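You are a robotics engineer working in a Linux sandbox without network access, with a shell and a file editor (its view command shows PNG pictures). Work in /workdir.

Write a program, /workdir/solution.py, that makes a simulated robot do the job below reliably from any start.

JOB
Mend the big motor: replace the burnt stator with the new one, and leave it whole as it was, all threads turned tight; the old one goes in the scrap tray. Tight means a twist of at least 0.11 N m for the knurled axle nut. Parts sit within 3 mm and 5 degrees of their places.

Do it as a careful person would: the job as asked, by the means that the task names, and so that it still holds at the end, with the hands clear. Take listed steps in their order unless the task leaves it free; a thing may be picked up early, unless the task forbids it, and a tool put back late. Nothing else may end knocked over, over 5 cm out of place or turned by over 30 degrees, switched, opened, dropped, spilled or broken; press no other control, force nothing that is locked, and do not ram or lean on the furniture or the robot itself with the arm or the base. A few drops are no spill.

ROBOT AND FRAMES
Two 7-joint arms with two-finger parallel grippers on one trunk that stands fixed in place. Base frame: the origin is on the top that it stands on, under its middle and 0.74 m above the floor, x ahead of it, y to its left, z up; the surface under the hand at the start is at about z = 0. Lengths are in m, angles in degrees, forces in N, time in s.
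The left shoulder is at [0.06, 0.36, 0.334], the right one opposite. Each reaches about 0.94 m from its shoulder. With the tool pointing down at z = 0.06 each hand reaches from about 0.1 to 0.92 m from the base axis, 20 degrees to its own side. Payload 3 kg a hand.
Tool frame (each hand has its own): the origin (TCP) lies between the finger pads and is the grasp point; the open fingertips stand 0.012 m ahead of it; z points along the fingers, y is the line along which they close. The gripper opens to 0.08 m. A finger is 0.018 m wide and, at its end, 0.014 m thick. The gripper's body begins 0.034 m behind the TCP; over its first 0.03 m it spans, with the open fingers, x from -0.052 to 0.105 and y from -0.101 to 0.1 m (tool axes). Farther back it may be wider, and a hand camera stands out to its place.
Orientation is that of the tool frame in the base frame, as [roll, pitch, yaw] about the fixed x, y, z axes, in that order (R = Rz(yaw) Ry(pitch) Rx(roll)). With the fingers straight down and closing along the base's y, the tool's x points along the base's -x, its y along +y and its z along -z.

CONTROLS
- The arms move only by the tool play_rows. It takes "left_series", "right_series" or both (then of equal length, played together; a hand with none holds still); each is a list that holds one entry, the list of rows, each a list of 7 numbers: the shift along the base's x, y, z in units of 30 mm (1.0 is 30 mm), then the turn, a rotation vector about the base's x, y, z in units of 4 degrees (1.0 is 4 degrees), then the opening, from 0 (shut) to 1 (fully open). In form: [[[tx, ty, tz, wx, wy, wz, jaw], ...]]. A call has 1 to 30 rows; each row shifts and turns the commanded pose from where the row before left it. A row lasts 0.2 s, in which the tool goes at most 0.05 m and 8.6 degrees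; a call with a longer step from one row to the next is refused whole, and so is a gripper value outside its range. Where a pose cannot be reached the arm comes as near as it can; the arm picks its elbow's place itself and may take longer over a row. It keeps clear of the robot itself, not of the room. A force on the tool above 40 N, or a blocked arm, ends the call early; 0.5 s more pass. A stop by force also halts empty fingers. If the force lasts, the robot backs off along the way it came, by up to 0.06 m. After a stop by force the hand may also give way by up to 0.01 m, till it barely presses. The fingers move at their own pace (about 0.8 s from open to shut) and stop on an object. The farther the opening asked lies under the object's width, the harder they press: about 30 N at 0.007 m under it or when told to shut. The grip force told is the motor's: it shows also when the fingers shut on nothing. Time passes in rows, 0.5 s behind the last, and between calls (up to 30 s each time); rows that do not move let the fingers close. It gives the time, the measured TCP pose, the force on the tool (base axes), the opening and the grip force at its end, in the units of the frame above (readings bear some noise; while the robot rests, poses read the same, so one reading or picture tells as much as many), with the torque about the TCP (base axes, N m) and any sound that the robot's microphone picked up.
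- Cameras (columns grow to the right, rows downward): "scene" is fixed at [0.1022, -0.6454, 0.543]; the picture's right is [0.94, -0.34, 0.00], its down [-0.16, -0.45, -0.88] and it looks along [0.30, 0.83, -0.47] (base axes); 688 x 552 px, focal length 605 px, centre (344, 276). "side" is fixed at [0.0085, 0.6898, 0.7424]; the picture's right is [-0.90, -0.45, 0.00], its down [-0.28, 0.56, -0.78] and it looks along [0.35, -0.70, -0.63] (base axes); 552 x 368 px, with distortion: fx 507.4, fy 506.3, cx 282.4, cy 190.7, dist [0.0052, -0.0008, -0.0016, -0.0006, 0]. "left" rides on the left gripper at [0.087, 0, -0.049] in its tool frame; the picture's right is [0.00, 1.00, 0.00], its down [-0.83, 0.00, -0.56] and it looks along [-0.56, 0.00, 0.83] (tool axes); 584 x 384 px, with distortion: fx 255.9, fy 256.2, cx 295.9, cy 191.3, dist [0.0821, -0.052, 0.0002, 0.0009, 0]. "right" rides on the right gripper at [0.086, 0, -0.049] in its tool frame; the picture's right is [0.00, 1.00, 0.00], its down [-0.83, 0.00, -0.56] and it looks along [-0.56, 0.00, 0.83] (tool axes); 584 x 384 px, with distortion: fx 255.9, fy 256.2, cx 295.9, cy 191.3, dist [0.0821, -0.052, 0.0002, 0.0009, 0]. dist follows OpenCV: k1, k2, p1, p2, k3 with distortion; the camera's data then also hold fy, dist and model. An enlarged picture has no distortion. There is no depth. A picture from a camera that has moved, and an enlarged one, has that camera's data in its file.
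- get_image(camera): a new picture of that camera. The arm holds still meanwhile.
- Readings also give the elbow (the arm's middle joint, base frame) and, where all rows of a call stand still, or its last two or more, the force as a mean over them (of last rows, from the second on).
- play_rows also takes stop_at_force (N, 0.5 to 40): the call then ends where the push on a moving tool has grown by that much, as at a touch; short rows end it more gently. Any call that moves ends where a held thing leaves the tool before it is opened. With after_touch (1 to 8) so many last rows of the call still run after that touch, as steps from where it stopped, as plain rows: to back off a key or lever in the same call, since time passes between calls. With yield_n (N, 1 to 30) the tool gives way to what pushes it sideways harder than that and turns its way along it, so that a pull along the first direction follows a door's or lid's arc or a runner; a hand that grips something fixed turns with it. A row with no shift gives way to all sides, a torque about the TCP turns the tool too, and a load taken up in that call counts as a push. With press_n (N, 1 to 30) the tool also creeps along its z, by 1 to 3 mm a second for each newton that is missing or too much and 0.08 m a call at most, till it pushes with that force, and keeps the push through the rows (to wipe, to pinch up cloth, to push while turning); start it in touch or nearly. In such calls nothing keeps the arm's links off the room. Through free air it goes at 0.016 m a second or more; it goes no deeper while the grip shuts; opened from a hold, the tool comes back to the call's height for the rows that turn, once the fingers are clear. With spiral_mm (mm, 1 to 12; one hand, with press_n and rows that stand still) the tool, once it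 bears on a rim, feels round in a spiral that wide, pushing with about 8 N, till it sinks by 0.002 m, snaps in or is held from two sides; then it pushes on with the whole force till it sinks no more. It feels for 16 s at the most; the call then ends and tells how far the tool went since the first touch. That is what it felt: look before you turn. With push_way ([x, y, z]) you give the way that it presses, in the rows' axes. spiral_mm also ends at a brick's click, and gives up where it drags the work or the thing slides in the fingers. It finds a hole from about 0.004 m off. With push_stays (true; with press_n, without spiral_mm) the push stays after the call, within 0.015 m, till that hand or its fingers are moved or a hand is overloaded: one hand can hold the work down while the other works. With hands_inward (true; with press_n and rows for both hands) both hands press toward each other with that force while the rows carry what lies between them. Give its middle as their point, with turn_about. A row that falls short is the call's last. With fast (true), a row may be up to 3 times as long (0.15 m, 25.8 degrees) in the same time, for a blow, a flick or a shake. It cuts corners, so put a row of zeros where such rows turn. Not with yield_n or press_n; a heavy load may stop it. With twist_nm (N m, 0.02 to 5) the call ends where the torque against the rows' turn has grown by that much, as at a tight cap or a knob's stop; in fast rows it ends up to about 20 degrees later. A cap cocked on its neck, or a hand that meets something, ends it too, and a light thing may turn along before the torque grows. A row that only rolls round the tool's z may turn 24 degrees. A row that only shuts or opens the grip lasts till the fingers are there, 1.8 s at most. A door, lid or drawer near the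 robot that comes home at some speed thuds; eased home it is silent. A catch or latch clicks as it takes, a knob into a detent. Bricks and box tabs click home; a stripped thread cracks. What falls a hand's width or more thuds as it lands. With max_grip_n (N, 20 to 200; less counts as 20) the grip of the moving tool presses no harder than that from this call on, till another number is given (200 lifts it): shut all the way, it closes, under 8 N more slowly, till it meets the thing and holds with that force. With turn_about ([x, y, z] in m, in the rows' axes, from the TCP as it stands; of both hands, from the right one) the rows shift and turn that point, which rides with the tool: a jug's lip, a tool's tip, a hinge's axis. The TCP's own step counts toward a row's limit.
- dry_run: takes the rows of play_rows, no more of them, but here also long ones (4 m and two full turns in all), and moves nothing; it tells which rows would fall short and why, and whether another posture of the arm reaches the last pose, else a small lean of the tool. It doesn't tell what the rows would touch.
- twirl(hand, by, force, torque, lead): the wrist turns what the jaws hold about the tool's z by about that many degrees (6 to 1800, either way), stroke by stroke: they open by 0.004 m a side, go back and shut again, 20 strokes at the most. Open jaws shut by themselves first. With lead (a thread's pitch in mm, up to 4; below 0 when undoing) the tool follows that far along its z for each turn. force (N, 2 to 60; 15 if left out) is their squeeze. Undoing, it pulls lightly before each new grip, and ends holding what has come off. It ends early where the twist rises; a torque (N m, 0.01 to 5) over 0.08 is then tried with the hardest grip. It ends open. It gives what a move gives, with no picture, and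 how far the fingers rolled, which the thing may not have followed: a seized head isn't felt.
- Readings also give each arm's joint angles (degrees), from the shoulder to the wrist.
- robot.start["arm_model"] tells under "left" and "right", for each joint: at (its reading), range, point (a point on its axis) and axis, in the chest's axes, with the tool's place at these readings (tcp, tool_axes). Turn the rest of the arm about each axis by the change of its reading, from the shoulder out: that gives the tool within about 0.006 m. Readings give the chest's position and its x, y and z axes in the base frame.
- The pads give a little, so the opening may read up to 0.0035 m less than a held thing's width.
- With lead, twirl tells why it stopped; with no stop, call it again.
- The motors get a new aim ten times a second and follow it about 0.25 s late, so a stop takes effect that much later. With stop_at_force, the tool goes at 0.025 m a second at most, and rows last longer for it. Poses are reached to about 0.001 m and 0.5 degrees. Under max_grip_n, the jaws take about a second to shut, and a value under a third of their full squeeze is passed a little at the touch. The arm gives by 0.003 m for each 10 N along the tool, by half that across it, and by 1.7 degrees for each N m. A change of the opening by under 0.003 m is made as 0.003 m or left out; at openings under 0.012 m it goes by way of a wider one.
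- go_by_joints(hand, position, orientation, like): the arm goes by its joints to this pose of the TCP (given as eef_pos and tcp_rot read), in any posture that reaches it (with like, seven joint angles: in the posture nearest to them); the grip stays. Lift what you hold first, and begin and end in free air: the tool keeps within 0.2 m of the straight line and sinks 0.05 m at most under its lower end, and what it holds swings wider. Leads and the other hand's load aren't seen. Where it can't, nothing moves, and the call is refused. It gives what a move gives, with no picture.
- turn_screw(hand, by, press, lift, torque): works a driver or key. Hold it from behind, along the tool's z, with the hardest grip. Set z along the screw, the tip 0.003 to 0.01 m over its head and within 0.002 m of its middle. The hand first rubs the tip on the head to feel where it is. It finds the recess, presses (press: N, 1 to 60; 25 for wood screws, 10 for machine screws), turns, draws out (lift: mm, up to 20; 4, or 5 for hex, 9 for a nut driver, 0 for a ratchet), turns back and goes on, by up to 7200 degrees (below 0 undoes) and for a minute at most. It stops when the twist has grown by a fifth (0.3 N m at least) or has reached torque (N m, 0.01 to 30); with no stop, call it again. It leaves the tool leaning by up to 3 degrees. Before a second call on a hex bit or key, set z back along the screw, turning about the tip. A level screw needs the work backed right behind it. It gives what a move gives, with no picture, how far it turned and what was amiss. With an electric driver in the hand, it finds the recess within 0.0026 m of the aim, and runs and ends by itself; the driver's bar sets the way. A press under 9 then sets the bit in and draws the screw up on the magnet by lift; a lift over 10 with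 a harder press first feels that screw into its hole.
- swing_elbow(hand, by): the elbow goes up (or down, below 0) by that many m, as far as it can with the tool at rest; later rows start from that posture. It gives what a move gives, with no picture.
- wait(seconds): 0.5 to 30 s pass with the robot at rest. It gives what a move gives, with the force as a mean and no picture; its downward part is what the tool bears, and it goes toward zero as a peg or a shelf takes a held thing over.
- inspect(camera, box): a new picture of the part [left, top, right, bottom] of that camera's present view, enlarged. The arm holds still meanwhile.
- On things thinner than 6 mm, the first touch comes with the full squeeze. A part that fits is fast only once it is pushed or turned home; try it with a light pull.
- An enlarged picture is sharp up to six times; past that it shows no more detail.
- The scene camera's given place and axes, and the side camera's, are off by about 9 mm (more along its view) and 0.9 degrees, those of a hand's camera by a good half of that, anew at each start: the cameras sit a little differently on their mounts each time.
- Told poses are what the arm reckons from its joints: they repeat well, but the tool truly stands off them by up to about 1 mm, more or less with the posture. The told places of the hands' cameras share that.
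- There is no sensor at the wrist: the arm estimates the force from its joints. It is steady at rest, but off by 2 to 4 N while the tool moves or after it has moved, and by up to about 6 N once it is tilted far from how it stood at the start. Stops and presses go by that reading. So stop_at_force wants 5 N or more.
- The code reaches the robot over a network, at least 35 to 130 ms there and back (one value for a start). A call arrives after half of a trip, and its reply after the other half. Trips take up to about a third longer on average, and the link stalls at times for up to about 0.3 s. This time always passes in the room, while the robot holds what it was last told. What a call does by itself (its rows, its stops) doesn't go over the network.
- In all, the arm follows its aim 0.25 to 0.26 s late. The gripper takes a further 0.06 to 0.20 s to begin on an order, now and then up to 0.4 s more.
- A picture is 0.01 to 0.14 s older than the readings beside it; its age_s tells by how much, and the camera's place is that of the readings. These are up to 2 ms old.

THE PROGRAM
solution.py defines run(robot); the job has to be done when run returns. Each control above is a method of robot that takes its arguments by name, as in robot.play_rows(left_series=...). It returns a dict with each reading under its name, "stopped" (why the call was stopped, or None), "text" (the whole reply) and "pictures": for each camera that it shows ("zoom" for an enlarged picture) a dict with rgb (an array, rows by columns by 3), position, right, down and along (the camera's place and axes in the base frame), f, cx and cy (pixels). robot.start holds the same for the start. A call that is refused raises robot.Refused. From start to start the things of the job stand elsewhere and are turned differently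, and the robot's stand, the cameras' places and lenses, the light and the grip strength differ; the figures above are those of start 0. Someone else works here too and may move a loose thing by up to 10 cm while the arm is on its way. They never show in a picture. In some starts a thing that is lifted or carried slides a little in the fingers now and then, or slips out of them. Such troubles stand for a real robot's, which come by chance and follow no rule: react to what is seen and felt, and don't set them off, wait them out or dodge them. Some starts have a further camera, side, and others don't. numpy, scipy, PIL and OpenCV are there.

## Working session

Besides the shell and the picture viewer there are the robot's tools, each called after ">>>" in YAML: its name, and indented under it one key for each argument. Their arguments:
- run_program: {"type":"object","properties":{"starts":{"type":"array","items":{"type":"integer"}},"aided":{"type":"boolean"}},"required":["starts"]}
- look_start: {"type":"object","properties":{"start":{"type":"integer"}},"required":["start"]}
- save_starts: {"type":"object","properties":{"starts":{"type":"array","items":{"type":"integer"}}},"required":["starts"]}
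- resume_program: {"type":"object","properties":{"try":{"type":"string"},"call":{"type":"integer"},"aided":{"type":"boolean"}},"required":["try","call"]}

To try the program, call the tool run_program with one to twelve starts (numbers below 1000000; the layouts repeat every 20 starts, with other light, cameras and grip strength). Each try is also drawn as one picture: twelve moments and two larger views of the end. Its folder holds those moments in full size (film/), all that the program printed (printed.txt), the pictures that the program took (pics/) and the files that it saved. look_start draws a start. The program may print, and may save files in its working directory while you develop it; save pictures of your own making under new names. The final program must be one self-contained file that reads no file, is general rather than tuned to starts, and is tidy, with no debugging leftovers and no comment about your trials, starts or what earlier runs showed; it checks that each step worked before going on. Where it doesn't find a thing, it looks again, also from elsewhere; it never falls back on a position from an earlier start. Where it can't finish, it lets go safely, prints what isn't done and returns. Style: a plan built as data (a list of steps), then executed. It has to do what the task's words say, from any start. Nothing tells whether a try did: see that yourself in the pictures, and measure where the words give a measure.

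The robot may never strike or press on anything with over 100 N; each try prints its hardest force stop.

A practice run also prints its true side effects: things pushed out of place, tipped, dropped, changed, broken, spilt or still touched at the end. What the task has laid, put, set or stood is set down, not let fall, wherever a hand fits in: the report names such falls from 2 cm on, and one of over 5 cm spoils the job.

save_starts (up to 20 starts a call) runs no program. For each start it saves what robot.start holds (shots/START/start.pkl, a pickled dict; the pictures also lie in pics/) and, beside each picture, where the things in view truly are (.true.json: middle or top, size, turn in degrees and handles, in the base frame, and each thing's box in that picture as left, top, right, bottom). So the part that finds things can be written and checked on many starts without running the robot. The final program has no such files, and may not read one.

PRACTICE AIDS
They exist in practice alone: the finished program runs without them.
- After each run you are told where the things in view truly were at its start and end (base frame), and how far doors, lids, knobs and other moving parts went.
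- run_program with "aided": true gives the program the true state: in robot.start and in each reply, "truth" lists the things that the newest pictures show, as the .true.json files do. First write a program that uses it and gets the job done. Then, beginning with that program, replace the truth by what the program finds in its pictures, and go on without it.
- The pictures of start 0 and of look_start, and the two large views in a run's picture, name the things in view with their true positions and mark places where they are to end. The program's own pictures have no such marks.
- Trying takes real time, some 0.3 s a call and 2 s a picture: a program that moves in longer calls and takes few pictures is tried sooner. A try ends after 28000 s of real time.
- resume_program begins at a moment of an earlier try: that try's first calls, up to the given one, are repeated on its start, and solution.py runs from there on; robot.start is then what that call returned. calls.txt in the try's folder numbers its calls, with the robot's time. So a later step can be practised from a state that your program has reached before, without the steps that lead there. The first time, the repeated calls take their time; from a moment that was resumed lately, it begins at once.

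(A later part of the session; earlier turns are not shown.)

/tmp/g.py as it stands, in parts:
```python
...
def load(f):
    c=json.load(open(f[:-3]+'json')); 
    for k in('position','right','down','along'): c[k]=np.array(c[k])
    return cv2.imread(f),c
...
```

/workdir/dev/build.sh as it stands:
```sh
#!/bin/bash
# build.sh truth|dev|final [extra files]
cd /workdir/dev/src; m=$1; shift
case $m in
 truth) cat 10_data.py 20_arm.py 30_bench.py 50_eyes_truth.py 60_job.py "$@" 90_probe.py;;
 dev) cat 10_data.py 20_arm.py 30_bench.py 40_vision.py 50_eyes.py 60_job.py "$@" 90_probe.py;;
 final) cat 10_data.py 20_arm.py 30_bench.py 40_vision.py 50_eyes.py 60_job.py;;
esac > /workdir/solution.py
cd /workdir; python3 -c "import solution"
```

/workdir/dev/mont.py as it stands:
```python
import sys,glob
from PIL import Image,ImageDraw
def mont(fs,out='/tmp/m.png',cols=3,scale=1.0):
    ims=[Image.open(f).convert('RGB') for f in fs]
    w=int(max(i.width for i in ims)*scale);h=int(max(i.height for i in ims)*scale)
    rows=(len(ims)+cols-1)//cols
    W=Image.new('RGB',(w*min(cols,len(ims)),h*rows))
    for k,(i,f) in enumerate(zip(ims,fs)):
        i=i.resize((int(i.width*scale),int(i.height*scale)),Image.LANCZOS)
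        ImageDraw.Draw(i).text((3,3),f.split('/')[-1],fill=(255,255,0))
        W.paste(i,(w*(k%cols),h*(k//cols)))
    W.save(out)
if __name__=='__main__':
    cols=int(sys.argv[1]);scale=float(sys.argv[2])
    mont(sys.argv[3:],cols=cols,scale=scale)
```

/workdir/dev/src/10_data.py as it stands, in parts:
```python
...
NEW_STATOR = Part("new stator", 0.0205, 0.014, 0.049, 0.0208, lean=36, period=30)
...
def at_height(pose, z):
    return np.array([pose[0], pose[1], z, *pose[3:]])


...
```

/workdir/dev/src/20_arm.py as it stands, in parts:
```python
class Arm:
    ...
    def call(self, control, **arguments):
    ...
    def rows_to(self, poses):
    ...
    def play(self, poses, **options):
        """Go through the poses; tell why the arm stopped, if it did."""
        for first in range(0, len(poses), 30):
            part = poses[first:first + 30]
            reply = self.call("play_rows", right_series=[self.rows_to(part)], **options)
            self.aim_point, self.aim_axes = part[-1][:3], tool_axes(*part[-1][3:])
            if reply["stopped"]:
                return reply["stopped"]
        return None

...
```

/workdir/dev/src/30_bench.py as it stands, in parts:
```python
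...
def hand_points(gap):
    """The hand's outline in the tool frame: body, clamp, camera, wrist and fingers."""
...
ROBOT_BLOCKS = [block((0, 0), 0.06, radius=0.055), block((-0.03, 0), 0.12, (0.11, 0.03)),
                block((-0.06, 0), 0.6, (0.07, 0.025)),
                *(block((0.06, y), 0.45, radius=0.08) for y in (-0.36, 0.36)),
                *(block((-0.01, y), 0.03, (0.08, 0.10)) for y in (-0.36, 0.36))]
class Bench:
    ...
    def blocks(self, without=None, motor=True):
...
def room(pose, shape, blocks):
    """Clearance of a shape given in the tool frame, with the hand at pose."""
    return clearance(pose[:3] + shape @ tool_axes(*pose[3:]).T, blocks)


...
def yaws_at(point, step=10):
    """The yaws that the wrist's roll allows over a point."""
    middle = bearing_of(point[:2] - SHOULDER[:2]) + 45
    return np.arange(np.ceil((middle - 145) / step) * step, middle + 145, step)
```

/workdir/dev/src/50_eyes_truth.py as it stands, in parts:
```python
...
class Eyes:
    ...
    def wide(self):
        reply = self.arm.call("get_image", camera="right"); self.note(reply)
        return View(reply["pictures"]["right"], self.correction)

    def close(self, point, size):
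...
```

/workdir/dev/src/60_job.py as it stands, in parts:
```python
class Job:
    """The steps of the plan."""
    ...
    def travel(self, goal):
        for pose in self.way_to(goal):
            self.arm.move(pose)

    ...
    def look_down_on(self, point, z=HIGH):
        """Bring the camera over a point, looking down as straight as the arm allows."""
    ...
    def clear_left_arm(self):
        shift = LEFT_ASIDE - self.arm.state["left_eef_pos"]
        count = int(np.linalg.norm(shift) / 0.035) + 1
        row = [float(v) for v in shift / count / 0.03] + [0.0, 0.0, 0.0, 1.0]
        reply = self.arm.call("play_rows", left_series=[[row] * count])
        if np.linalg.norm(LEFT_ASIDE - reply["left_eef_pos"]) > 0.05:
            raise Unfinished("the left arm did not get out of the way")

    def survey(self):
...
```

View /tmp/m.png

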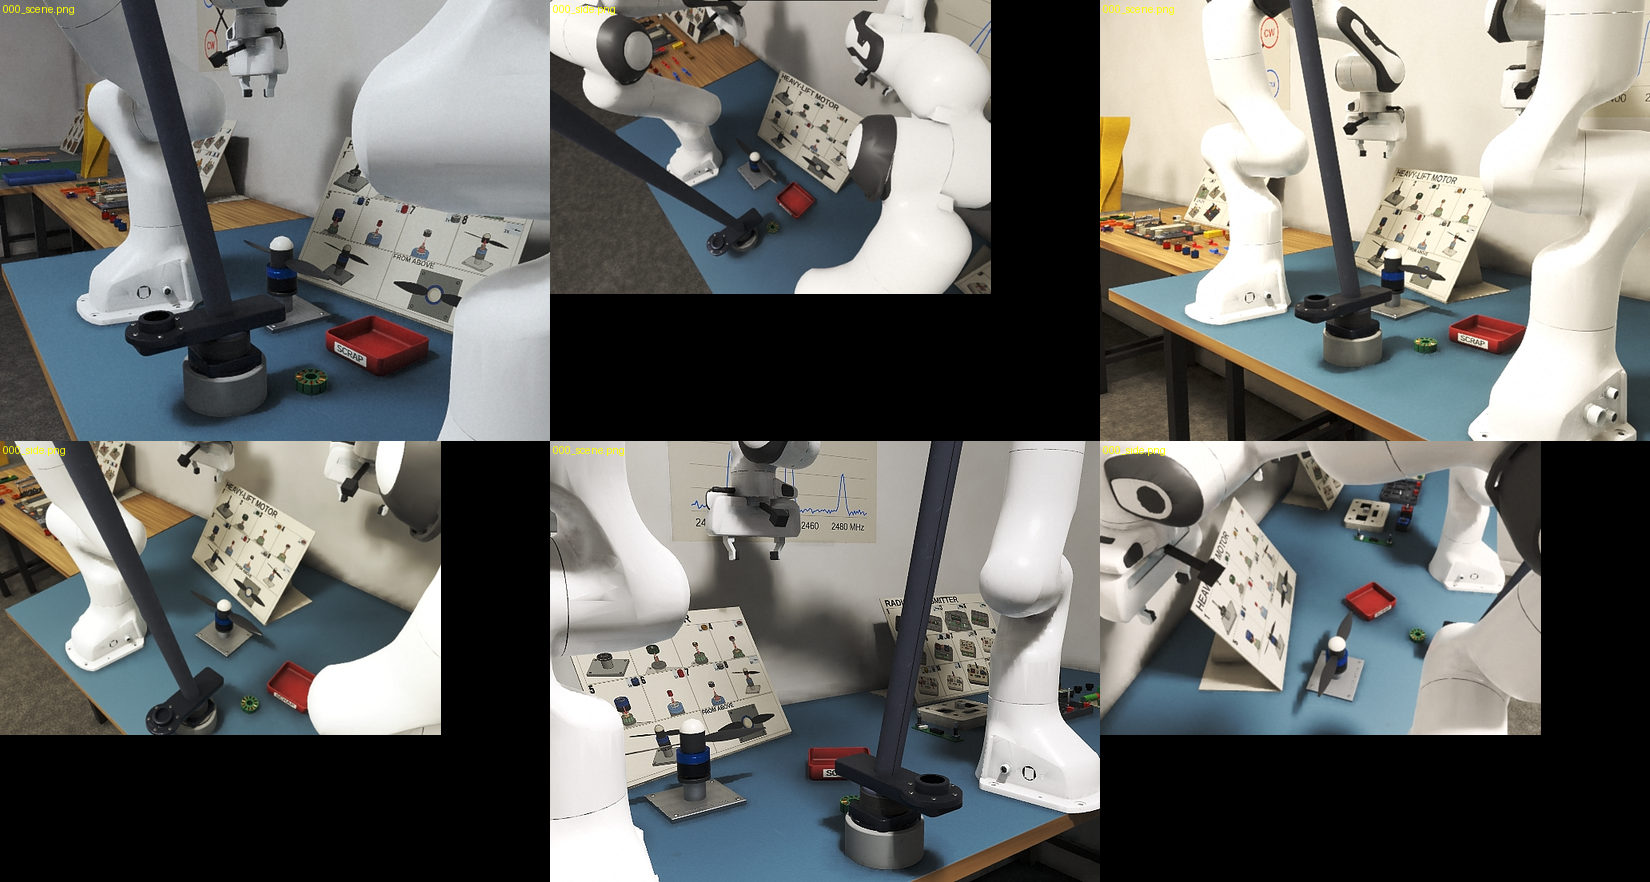

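```bash
cd /workdir/dev/src; cat > x_post.py <<'EOF'


def run(robot):
    job = Job(robot); job.clear_left_arm(); job.survey()
    b = job.bench; place = b.places[NEW_STATOR]
    for pt in [(0.12, -0.10), (0.14, 0.0)]:
        job.look_down_on(np.array(pt), 0.25)
        job.eyes.close(np.array([0.06, 0, 0.08]), 0.2)
    job.travel(np.array([0.25, -0.05, 0.2, 0, 0])); job.eyes.wide()
    job.travel(np.array([0.25, -0.05, 0.2, 180, -20])); job.eyes.close(np.array([0.06, 0, 0.08]), 0.2)
    job.travel(np.array([0.25, -0.05, 0.2, 90, 0]))
    nonrobot = b.blocks(NEW_STATOR)[len(ROBOT_BLOCKS):]
    for lean in (-20, 0, 20, 36, 45):
        for yaw in yaws_at(place.centre, 15):
            pose = np.array([*place.centre[:2], 0.0208, yaw, lean])
            r1, r2 = room(pose, hand_points(0.057), ROBOT_BLOCKS), room(pose, hand_points(0.057), nonrobot)
            way = [np.array([0.25, -0.05, 0.2, yaw, lean]), at_height(pose, 0.2), pose]
            w, last = [], job.arm.pose
            for p in way:
                n = int(max(np.linalg.norm(p[:3] - last[:3]) / 0.04, abs(p[3] - last[3]) / 45)) + 1
                w += list(np.linspace(last, p, n + 1)[1:]); last = p
            r = job.arm.call("dry_run", right_series=[job.arm.rows_to(w)])
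            t = r.get("right hand would fall short", "OK")
            print(lean, yaw, round(r1, 3), round(r2, 3), len(w), t.replace("the arm would meet", "meet").replace("reaches the last pose", "")[:130])
EOF
../build.sh truth x_post.py
```

```text
(no output)
```

>>> run_program:
  starts: [6]
  aided: true

```text
start 6: the program ran to its end; ended at 6 s after 3 calls; force stops 0; side effects: none; picture: runs/018_start6/film.png
truly, at the start (base frame, m): new stator middle [0.098, -0.04, 0.007], turned -47.0 degrees; motor bell middle [0.191, 0.178, 0.07], turned -90.0 degrees; large black propeller middle [0.191, 0.178, 0.108], turned -90.0 degrees; lift scrap top [0.225, -0.014, 0.004], turned -84.0 degrees; motor leaflet middle [0.432, 0.133, 0.133], turned -81.0 degrees
truly, at the end (base frame, m): new stator middle [0.098, -0.04, 0.007], turned -47.0 degrees; motor bell middle [0.191, 0.178, 0.07], turned -90.0 degrees; large black propeller middle [0.191, 0.178, 0.108], turned -90.0 degrees; lift scrap top [0.225, -0.014, 0.004], turned -84.0 degrees; scrap tray middle [0.225, -0.014, 0.014], turned -84.0 degrees; motor leaflet middle [0.432, 0.133, 0.133], turned -81.0 degrees
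Traceback (most recent call last):
  File "solution.py", line 934, in run
    _plain_run(proxy)
    ~~~~~~~~~~^^^^^^^
  File "solution.py", line 875, in run
    job = Job(robot); job.clear_left_arm(); job.survey()
                                            ~~~~~~~~~~^^
  File "solution.py", line 815, in survey
    self.look_down_on(point)
    ~~~~~~~~~~~~~~~~~^^^^^^^
  File "solution.py", line 618, in look_down_on
    return self.travel(pose)
           ~~~~~~~~~~~^^^^^^
  File "solution.py", line 530, in travel
    self.arm.move(pose)
    ~~~~~~~~~~~~~^^^^^^
  File "solution.py", line 210, in move
    stopped = self.play(start + np.outer(np.cumsum(pace) / pace.sum(), span))
  File "solution.py", line 195, in play
    reply = self.call("play_rows", right_series=[self.rows_to(part)], **options)
  File "solution.py", line 168, in call
    reply = getattr(self.robot, control)(**arguments)
  File "solution.py", line 915, in call
    if v is not None: loc[key] = v.name if key == "part" else dict(v.__dict__) if hasattr(v, "__dict__") else v
                                 ^^^^^^
AttributeError: 'numpy.ndarray' object has no attribute 'name'

calls 3, pictures 0, real 1 s, cpu 0 s
```

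```bash
cd /workdir/dev/src; sed -i 's/            part = poses\[first:first + 30\]/            batch = poses[first:first + 30]/; s/self.rows_to(part)\]/self.rows_to(batch)]/; s/= part\[-1\]\[:3\], tool_axes(\*part\[-1\]\[3:\])/= batch[-1][:3], tool_axes(*batch[-1][3:])/' 20_arm.py; ../build.sh truth x_post.py; wc -l /workdir/solution.py
```

```text
940 /workdir/solution.py
```

>>> run_program:
  starts: [6]
  aided: true

```text
start 6: the program ran to its end; ended at 35 s after 121 calls; force stops 0; side effects: none; picture: runs/019_start6/film.png
truly, at the start (base frame, m): new stator middle [0.098, -0.04, 0.007], turned -47.0 degrees; motor bell middle [0.191, 0.178, 0.07], turned -90.0 degrees; large black propeller middle [0.191, 0.178, 0.108], turned -90.0 degrees; lift scrap top [0.225, -0.014, 0.004], turned -84.0 degrees; motor leaflet middle [0.432, 0.133, 0.133], turned -81.0 degrees
truly, at the end (base frame, m): new stator middle [0.098, -0.04, 0.007], turned -47.0 degrees; motor bell middle [0.191, 0.178, 0.07], turned -90.0 degrees; large black propeller middle [0.191, 0.178, 0.108], turned -90.0 degrees; lift scrap top [0.225, -0.014, 0.004], turned -84.0 degrees; scrap tray middle [0.225, -0.014, 0.014], turned -84.0 degrees; motor leaflet middle [0.432, 0.133, 0.133], turned -81.0 degrees
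nother postu
45 -15.0 0.0 -0.001 12 OK
45 0.0 0.0 -0.001 12 OK
45 15.0 0.0 -0.001 11 OK
45 30.0 0.0 0.0 11 OK
45 45.0 0.0 -0.002 11 row 11 (row 11: meet the robot's body; short by 0.037 m and 0.0 degrees; another posture of the arm )
45 60.0 -0.012 -0.0 10 row 9, 10 (row 9: meet the robot's body; short by 0.009 m and 0.0 degrees; no clear posture  from here; it does with the tool turn
45 75.0 -0.028 -0.003 10 row 8, 9, 10 (row 8: meet the robot's body; short by 0.024 m and 0.0 degrees; no clear posture  from here)
45 90.0 -0.035 -0.002 10 row 6, 7, 8, 9, 10 (row 6: meet the robot's body; short by 0.016 m and 0.0 degrees; no clear posture  from here)
45 105.0 -0.035 -0.0 10 row 5, 6, 7, 8, 9, 10 (row 5: meet the robot's body; short by 0.019 m and 0.0 degrees; no clear posture  from here)
45 120.0 -0.024 0.008 10 row 4, 5, 6, 7, 8, 9, 10 (row 4: meet the robot's body; short by 0.019 m and 0.0 degrees; no clear posture  from here; it does wit
45 135.0 -0.028 0.014 11 row 5, 6, 7, 8, 9, 10, 11 (row 5: meet the robot's body; short by 0.01 m and 0.0 degrees; no clear posture  from here; it does wit
45 150.0 -0.03 0.029 11 row 6, 7, 8, 9, 10, 11 (row 6: meet the robot's body; short by 0.033 m and 0.0 degrees; no clear posture  from here)
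45 165.0 -0.03 0.049 11 row 5, 6, 7, 8, 9, 10, 11 (row 5: meet the robot's body; short by 0.038 m and 0.0 degrees; no clear posture  from here)
45 180.0 -0.028 0.059 12 row 6, 7, 8, 9, 10, 11, 12 (row 6: meet the robot's body; short by 0.02 m and 0.0 degrees; no clear posture  from here; it does wi
45 195.0 -0.024 0.055 12 row 7, 8, 9, 10, 11, 12 (row 7: meet the robot's body; short by 0.015 m and 0.0 degrees; no clear posture  from here; it does with
45 210.0 -0.035 0.045 12 row 5, 6, 7, 8, 9, 10, 11, 12 (row 5: joint 4 at its end (1 is at the shoulder); short by 0.005 m and 0.0 degrees; no clear postur
45 225.0 -0.035 0.039 13 row 8, 9, 10, 11, 12, 13 (row 8: meet the robot's body; short by 0.037 m and 0.0 degrees; no clear posture  from here)
45 240.0 -0.029 0.027 13 row 10, 11, 12, 13 (row 10: meet the robot's body; short by 0.016 m and 0.0 degrees; no clear posture  from here)
45 255.0 -0.023 0.015 13 row 11, 12, 13 (row 11: meet the robot's body; short by 0.008 m and 0.0 degrees; no clear posture  from here; it does with the too
45 270.0 -0.021 0.004 14 row 9, 10, 11, 12, 13, 14 (row 9: meet the robot's body; short by 0.007 m and 0.0 degrees; no clear posture  from here; it does wi
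calls 121, pictures 6, real 28 s, cpu 1 s
```

```bash
cd /workdir; grep -v "^45" runs/019_start6/printed.txt | awk '{ if ($4>-0.003 || $6=="OK") print }' | cut -c1-150 | grep -v "row [2-8], [3-9]"; python3 dev/mont.py 2 1.0 $(ls runs/019_start6/pics/*.png | grep -v "/000_")
```

```text
-20 0.0 -0.033 0.049 12 row 11, 12 (row 11: meet the robot's body; short by 0.024 m and 0.0 degrees; no clear posture  from here; it does with the too
-20 15.0 -0.011 0.048 11 OK
-20 30.0 -0.016 0.037 11 row 11 (row 11: meet the robot's body; short by 0.039 m and 0.0 degrees; no clear posture  from here; it does with the tool t
-20 45.0 -0.016 0.033 11 row 9, 10, 11 (row 9: meet the robot's body; short by 0.033 m and 0.0 degrees; no clear posture  from here)
-20 90.0 -0.004 0.016 10 row 9, 10 (row 9: meet the robot's body; short by 0.01 m and 0.0 degrees; no clear posture  from here; it does with the tool 
-20 105.0 0.0 0.016 10 OK
-20 120.0 0.0 0.016 10 OK
-20 135.0 0.0 0.014 11 OK
-20 150.0 0.0 -0.003 11 OK
-20 165.0 0.0 -0.003 11 OK
-20 180.0 0.0 0.0 12 OK
-20 195.0 0.0 -0.001 12 OK
-20 210.0 0.0 -0.003 12 OK
-20 225.0 -0.004 -0.002 13 row 13 (row 13: meet the robot's body; short by 0.039 m and 0.0 degrees; no clear posture  from here; it does with the tool
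-20 240.0 -0.01 0.002 13 row 12, 13 (row 12: meet the robot's body; short by 0.022 m and 0.0 degrees; no clear posture  from here)
-20 255.0 -0.016 0.007 13 row 11, 12, 13 (row 11: meet the robot's body; short by 0.039 m and 0.0 degrees; no clear posture  from here)
-20 270.0 -0.016 0.007 14 row 11, 12, 13, 14 (row 11: meet the robot's body; short by 0.024 m and 0.0 degrees; no clear posture  from here)
0 -15.0 -0.005 0.021 12 row 9, 10, 11, 12 (row 9: meet the robot's body; short by 0.016 m and 0.0 degrees; no clear posture  from here; it does with t
0 0.0 -0.005 0.022 12 row 12 (row 12: meet the robot's body; short by 0.025 m and 0.0 degrees; no clear posture  from here; it does with the tool turn
0 15.0 -0.005 0.028 11 OK
0 30.0 -0.003 0.029 11 OK
0 45.0 -0.003 0.029 11 row 10, 11 (row 10: meet the robot's body; short by 0.01 m and 0.0 degrees; no clear posture  from here)
0 90.0 -0.003 0.022 10 row 9, 10 (row 9: meet the robot's body; short by 0.007 m and 0.0 degrees; no clear posture  from here)
0 105.0 -0.003 0.022 10 OK
0 120.0 -0.001 0.013 10 OK
0 135.0 0.0 0.014 11 OK
0 150.0 0.0 0.013 11 OK
0 165.0 0.0 0.021 11 OK
0 180.0 0.0 0.022 12 OK
0 195.0 -0.001 0.027 12 OK
0 210.0 -0.003 0.022 12 OK
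0 225.0 -0.003 0.013 13 row 12, 13 (row 12: meet the robot's body; short by 0.012 m and 0.0 degrees; no clear posture  from here; it does with the too
0 240.0 -0.005 0.012 13 row 11, 12, 13 (row 11: meet the robot's body; short by 0.036 m and 0.0 degrees; no clear posture  from here)
0 255.0 -0.004 0.023 13 row 11, 12, 13 (row 11: meet the robot's body; short by 0.036 m and 0.0 degrees; no clear posture  from here)
0 270.0 -0.003 0.022 14 row 13, 14 (row 13: meet the robot's body; short by 0.007 m and 0.0 degrees; no clear posture  from here; it does with the too
20 -15.0 0.0 0.003 12 OK
20 0.0 0.0 0.011 12 OK
20 15.0 0.0 0.0 11 OK
20 30.0 0.0 0.007 11 OK
20 45.0 -0.004 0.011 11 row 11 (row 11: meet the robot's body; short by 0.039 m and 0.0 degrees; no clear posture  from here; it does with the tool tu
20 60.0 -0.01 0.011 10 row 9, 10 (row 9: meet the robot's body; short by 0.021 m and 0.0 degrees; no clear posture  from here)
20 105.0 -0.016 0.0 10 row 9, 10 (row 9: meet the robot's body; short by 0.016 m and 0.0 degrees; no clear posture  from here; it does with the tool t
20 120.0 -0.012 0.008 10 row 10 (row 10: meet the robot's body; short by 0.004 m and 0.0 degrees; no clear posture  from here; it does with the tool t
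20 135.0 -0.014 0.014 11 row 11 (row 11: meet the robot's body; short by 0.019 m and 0.0 degrees; no clear posture  from here; it does with the tool t
20 150.0 -0.013 0.014 11 row 11 (row 11: meet the robot's body; short by 0.028 m and 0.0 degrees; no clear posture  from here; it does with the tool t
20 165.0 -0.013 0.035 11 row 11 (row 11: meet the robot's body; short by 0.036 m and 0.0 degrees; no clear posture  from here; it does with the tool t
20 180.0 -0.014 0.044 12 row 12 (row 12: meet the robot's body; short by 0.019 m and 0.0 degrees; no clear posture  from here; it does with the tool t
20 195.0 -0.011 0.043 12 row 12 (row 12: meet the robot's body; short by 0.021 m and 0.0 degrees; no clear posture  from here; it does with the tool t
20 210.0 -0.016 0.033 12 row 10, 11, 12 (row 10: meet the robot's body; short by 0.015 m and 0.0 degrees; no clear posture  from here; it does with th
20 225.0 -0.016 0.031 13 row 10, 11, 12, 13 (row 10: meet the robot's body; short by 0.009 m and 0.0 degrees; no clear posture  from here)
20 240.0 -0.016 0.027 13 row 10, 11, 12, 13 (row 10: meet the robot's body; short by 0.015 m and 0.0 degrees; no clear posture  from here)
36 -15.0 0.0 0.003 12 OK
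36 0.0 0.0 0.0 12 OK
36 15.0 0.0 0.0 11 OK
36 30.0 0.0 0.0 11 OK
36 45.0 -0.003 0.0 11 row 11 (row 11: meet the robot's body; short by 0.037 m and 0.0 degrees; another posture of the arm )
36 60.0 -0.013 0.0 10 row 9, 10 (row 9: meet the robot's body; short by 0.012 m and 0.0 degrees; no clear posture  from here)
36 225.0 -0.028 0.037 13 row 9, 10, 11, 12, 13 (row 9: meet the robot's body; short by 0.021 m and 0.0 degrees; no clear posture  from here)
36 240.0 -0.024 0.028 13 row 10, 11, 12, 13 (row 10: meet the robot's body; short by 0.018 m and 0.0 degrees; no clear posture  from here)
36 255.0 -0.013 0.018 13 row 12, 13 (row 12: joint 5 at its end (1 is at the shoulder); short by 0.035 m and 0.0 degrees; no clear posture  from here)
calls 121, pictures 6, real 28 s, cpu 1 s
```

View /tmp/m.png

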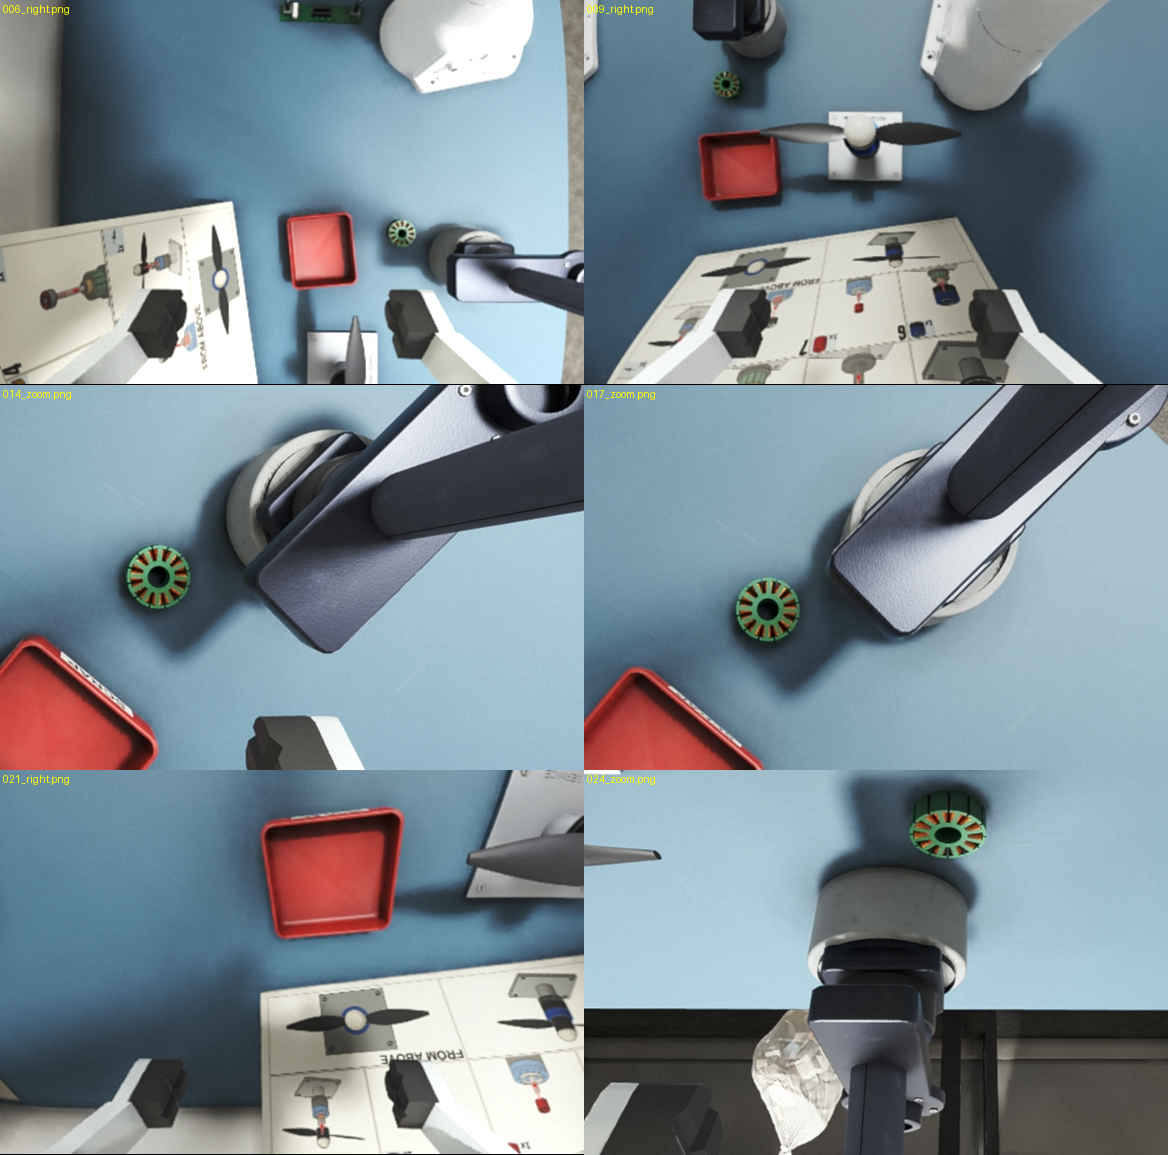

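```bash
cd /workdir; cat > dev/tri.py <<'EOF'
import json,numpy as np
np.set_printoptions(precision=4,suppress=True)
def ray(f,u,v):
    c=json.load(open(f)); d=np.array(c['along'])+np.array(c['right'])*(u-c['cx'])/c['f']+np.array(c['down'])*(v-c['cy'])/c['f']
    return np.array(c['position']),d/np.linalg.norm(d)
def tri(obs):
    A=np.zeros((3,3));b=np.zeros(3)
    for f,u,v in obs:
        p,d=ray(f,u,v);M=np.eye(3)-np.outer(d,d);A+=M;b+=M@p
    return np.linalg.solve(A,b)
def atz(f,u,v,z):
    p,d=ray(f,u,v); return p+d*(z-p[2])/d[2]
EOF
python3 -c "
import sys; sys.path.insert(0,'dev')
from tri import *
P='runs/019_start6/pics/'
a,b,c=P+'014_zoom.json',P+'017_zoom.json',P+'024_zoom.json'
print(tri([(a,254,192),(b,243,181),(c,340,250)]), tri([(a,328,273),(b,319,258),(c,226,250)]))
print('stator',tri([(a,158,192),(b,184,224),(c,364,64)]))
p,d=ray(c,283,217); print('lower edge',p+d*(0.064-p[0])/d[0])
print('base foot',atz(c,304,97,0), 'base top', atz(c,304,172,0.05),atz(c,224,190,0.05),atz(c,383,190,0.05))
print('pole',atz(b,364,100,0.105),atz(b,410,134,0.105))
"
```

```text
[ 0.0819 -0.0253  0.1149] [0.0834 0.0236 0.1157]
stator [ 0.1067 -0.0379  0.0289]
lower edge [0.064  0.0023 0.0929]
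base foot [0.0343 0.003  0.    ] base top [ 0.03   -0.0006  0.05  ] [0.0066 0.0509 0.05  ] [ 0.0068 -0.0463  0.05  ]
pole [ 0.017  -0.0086  0.105 ] [0.0131 0.0173 0.105 ]
```

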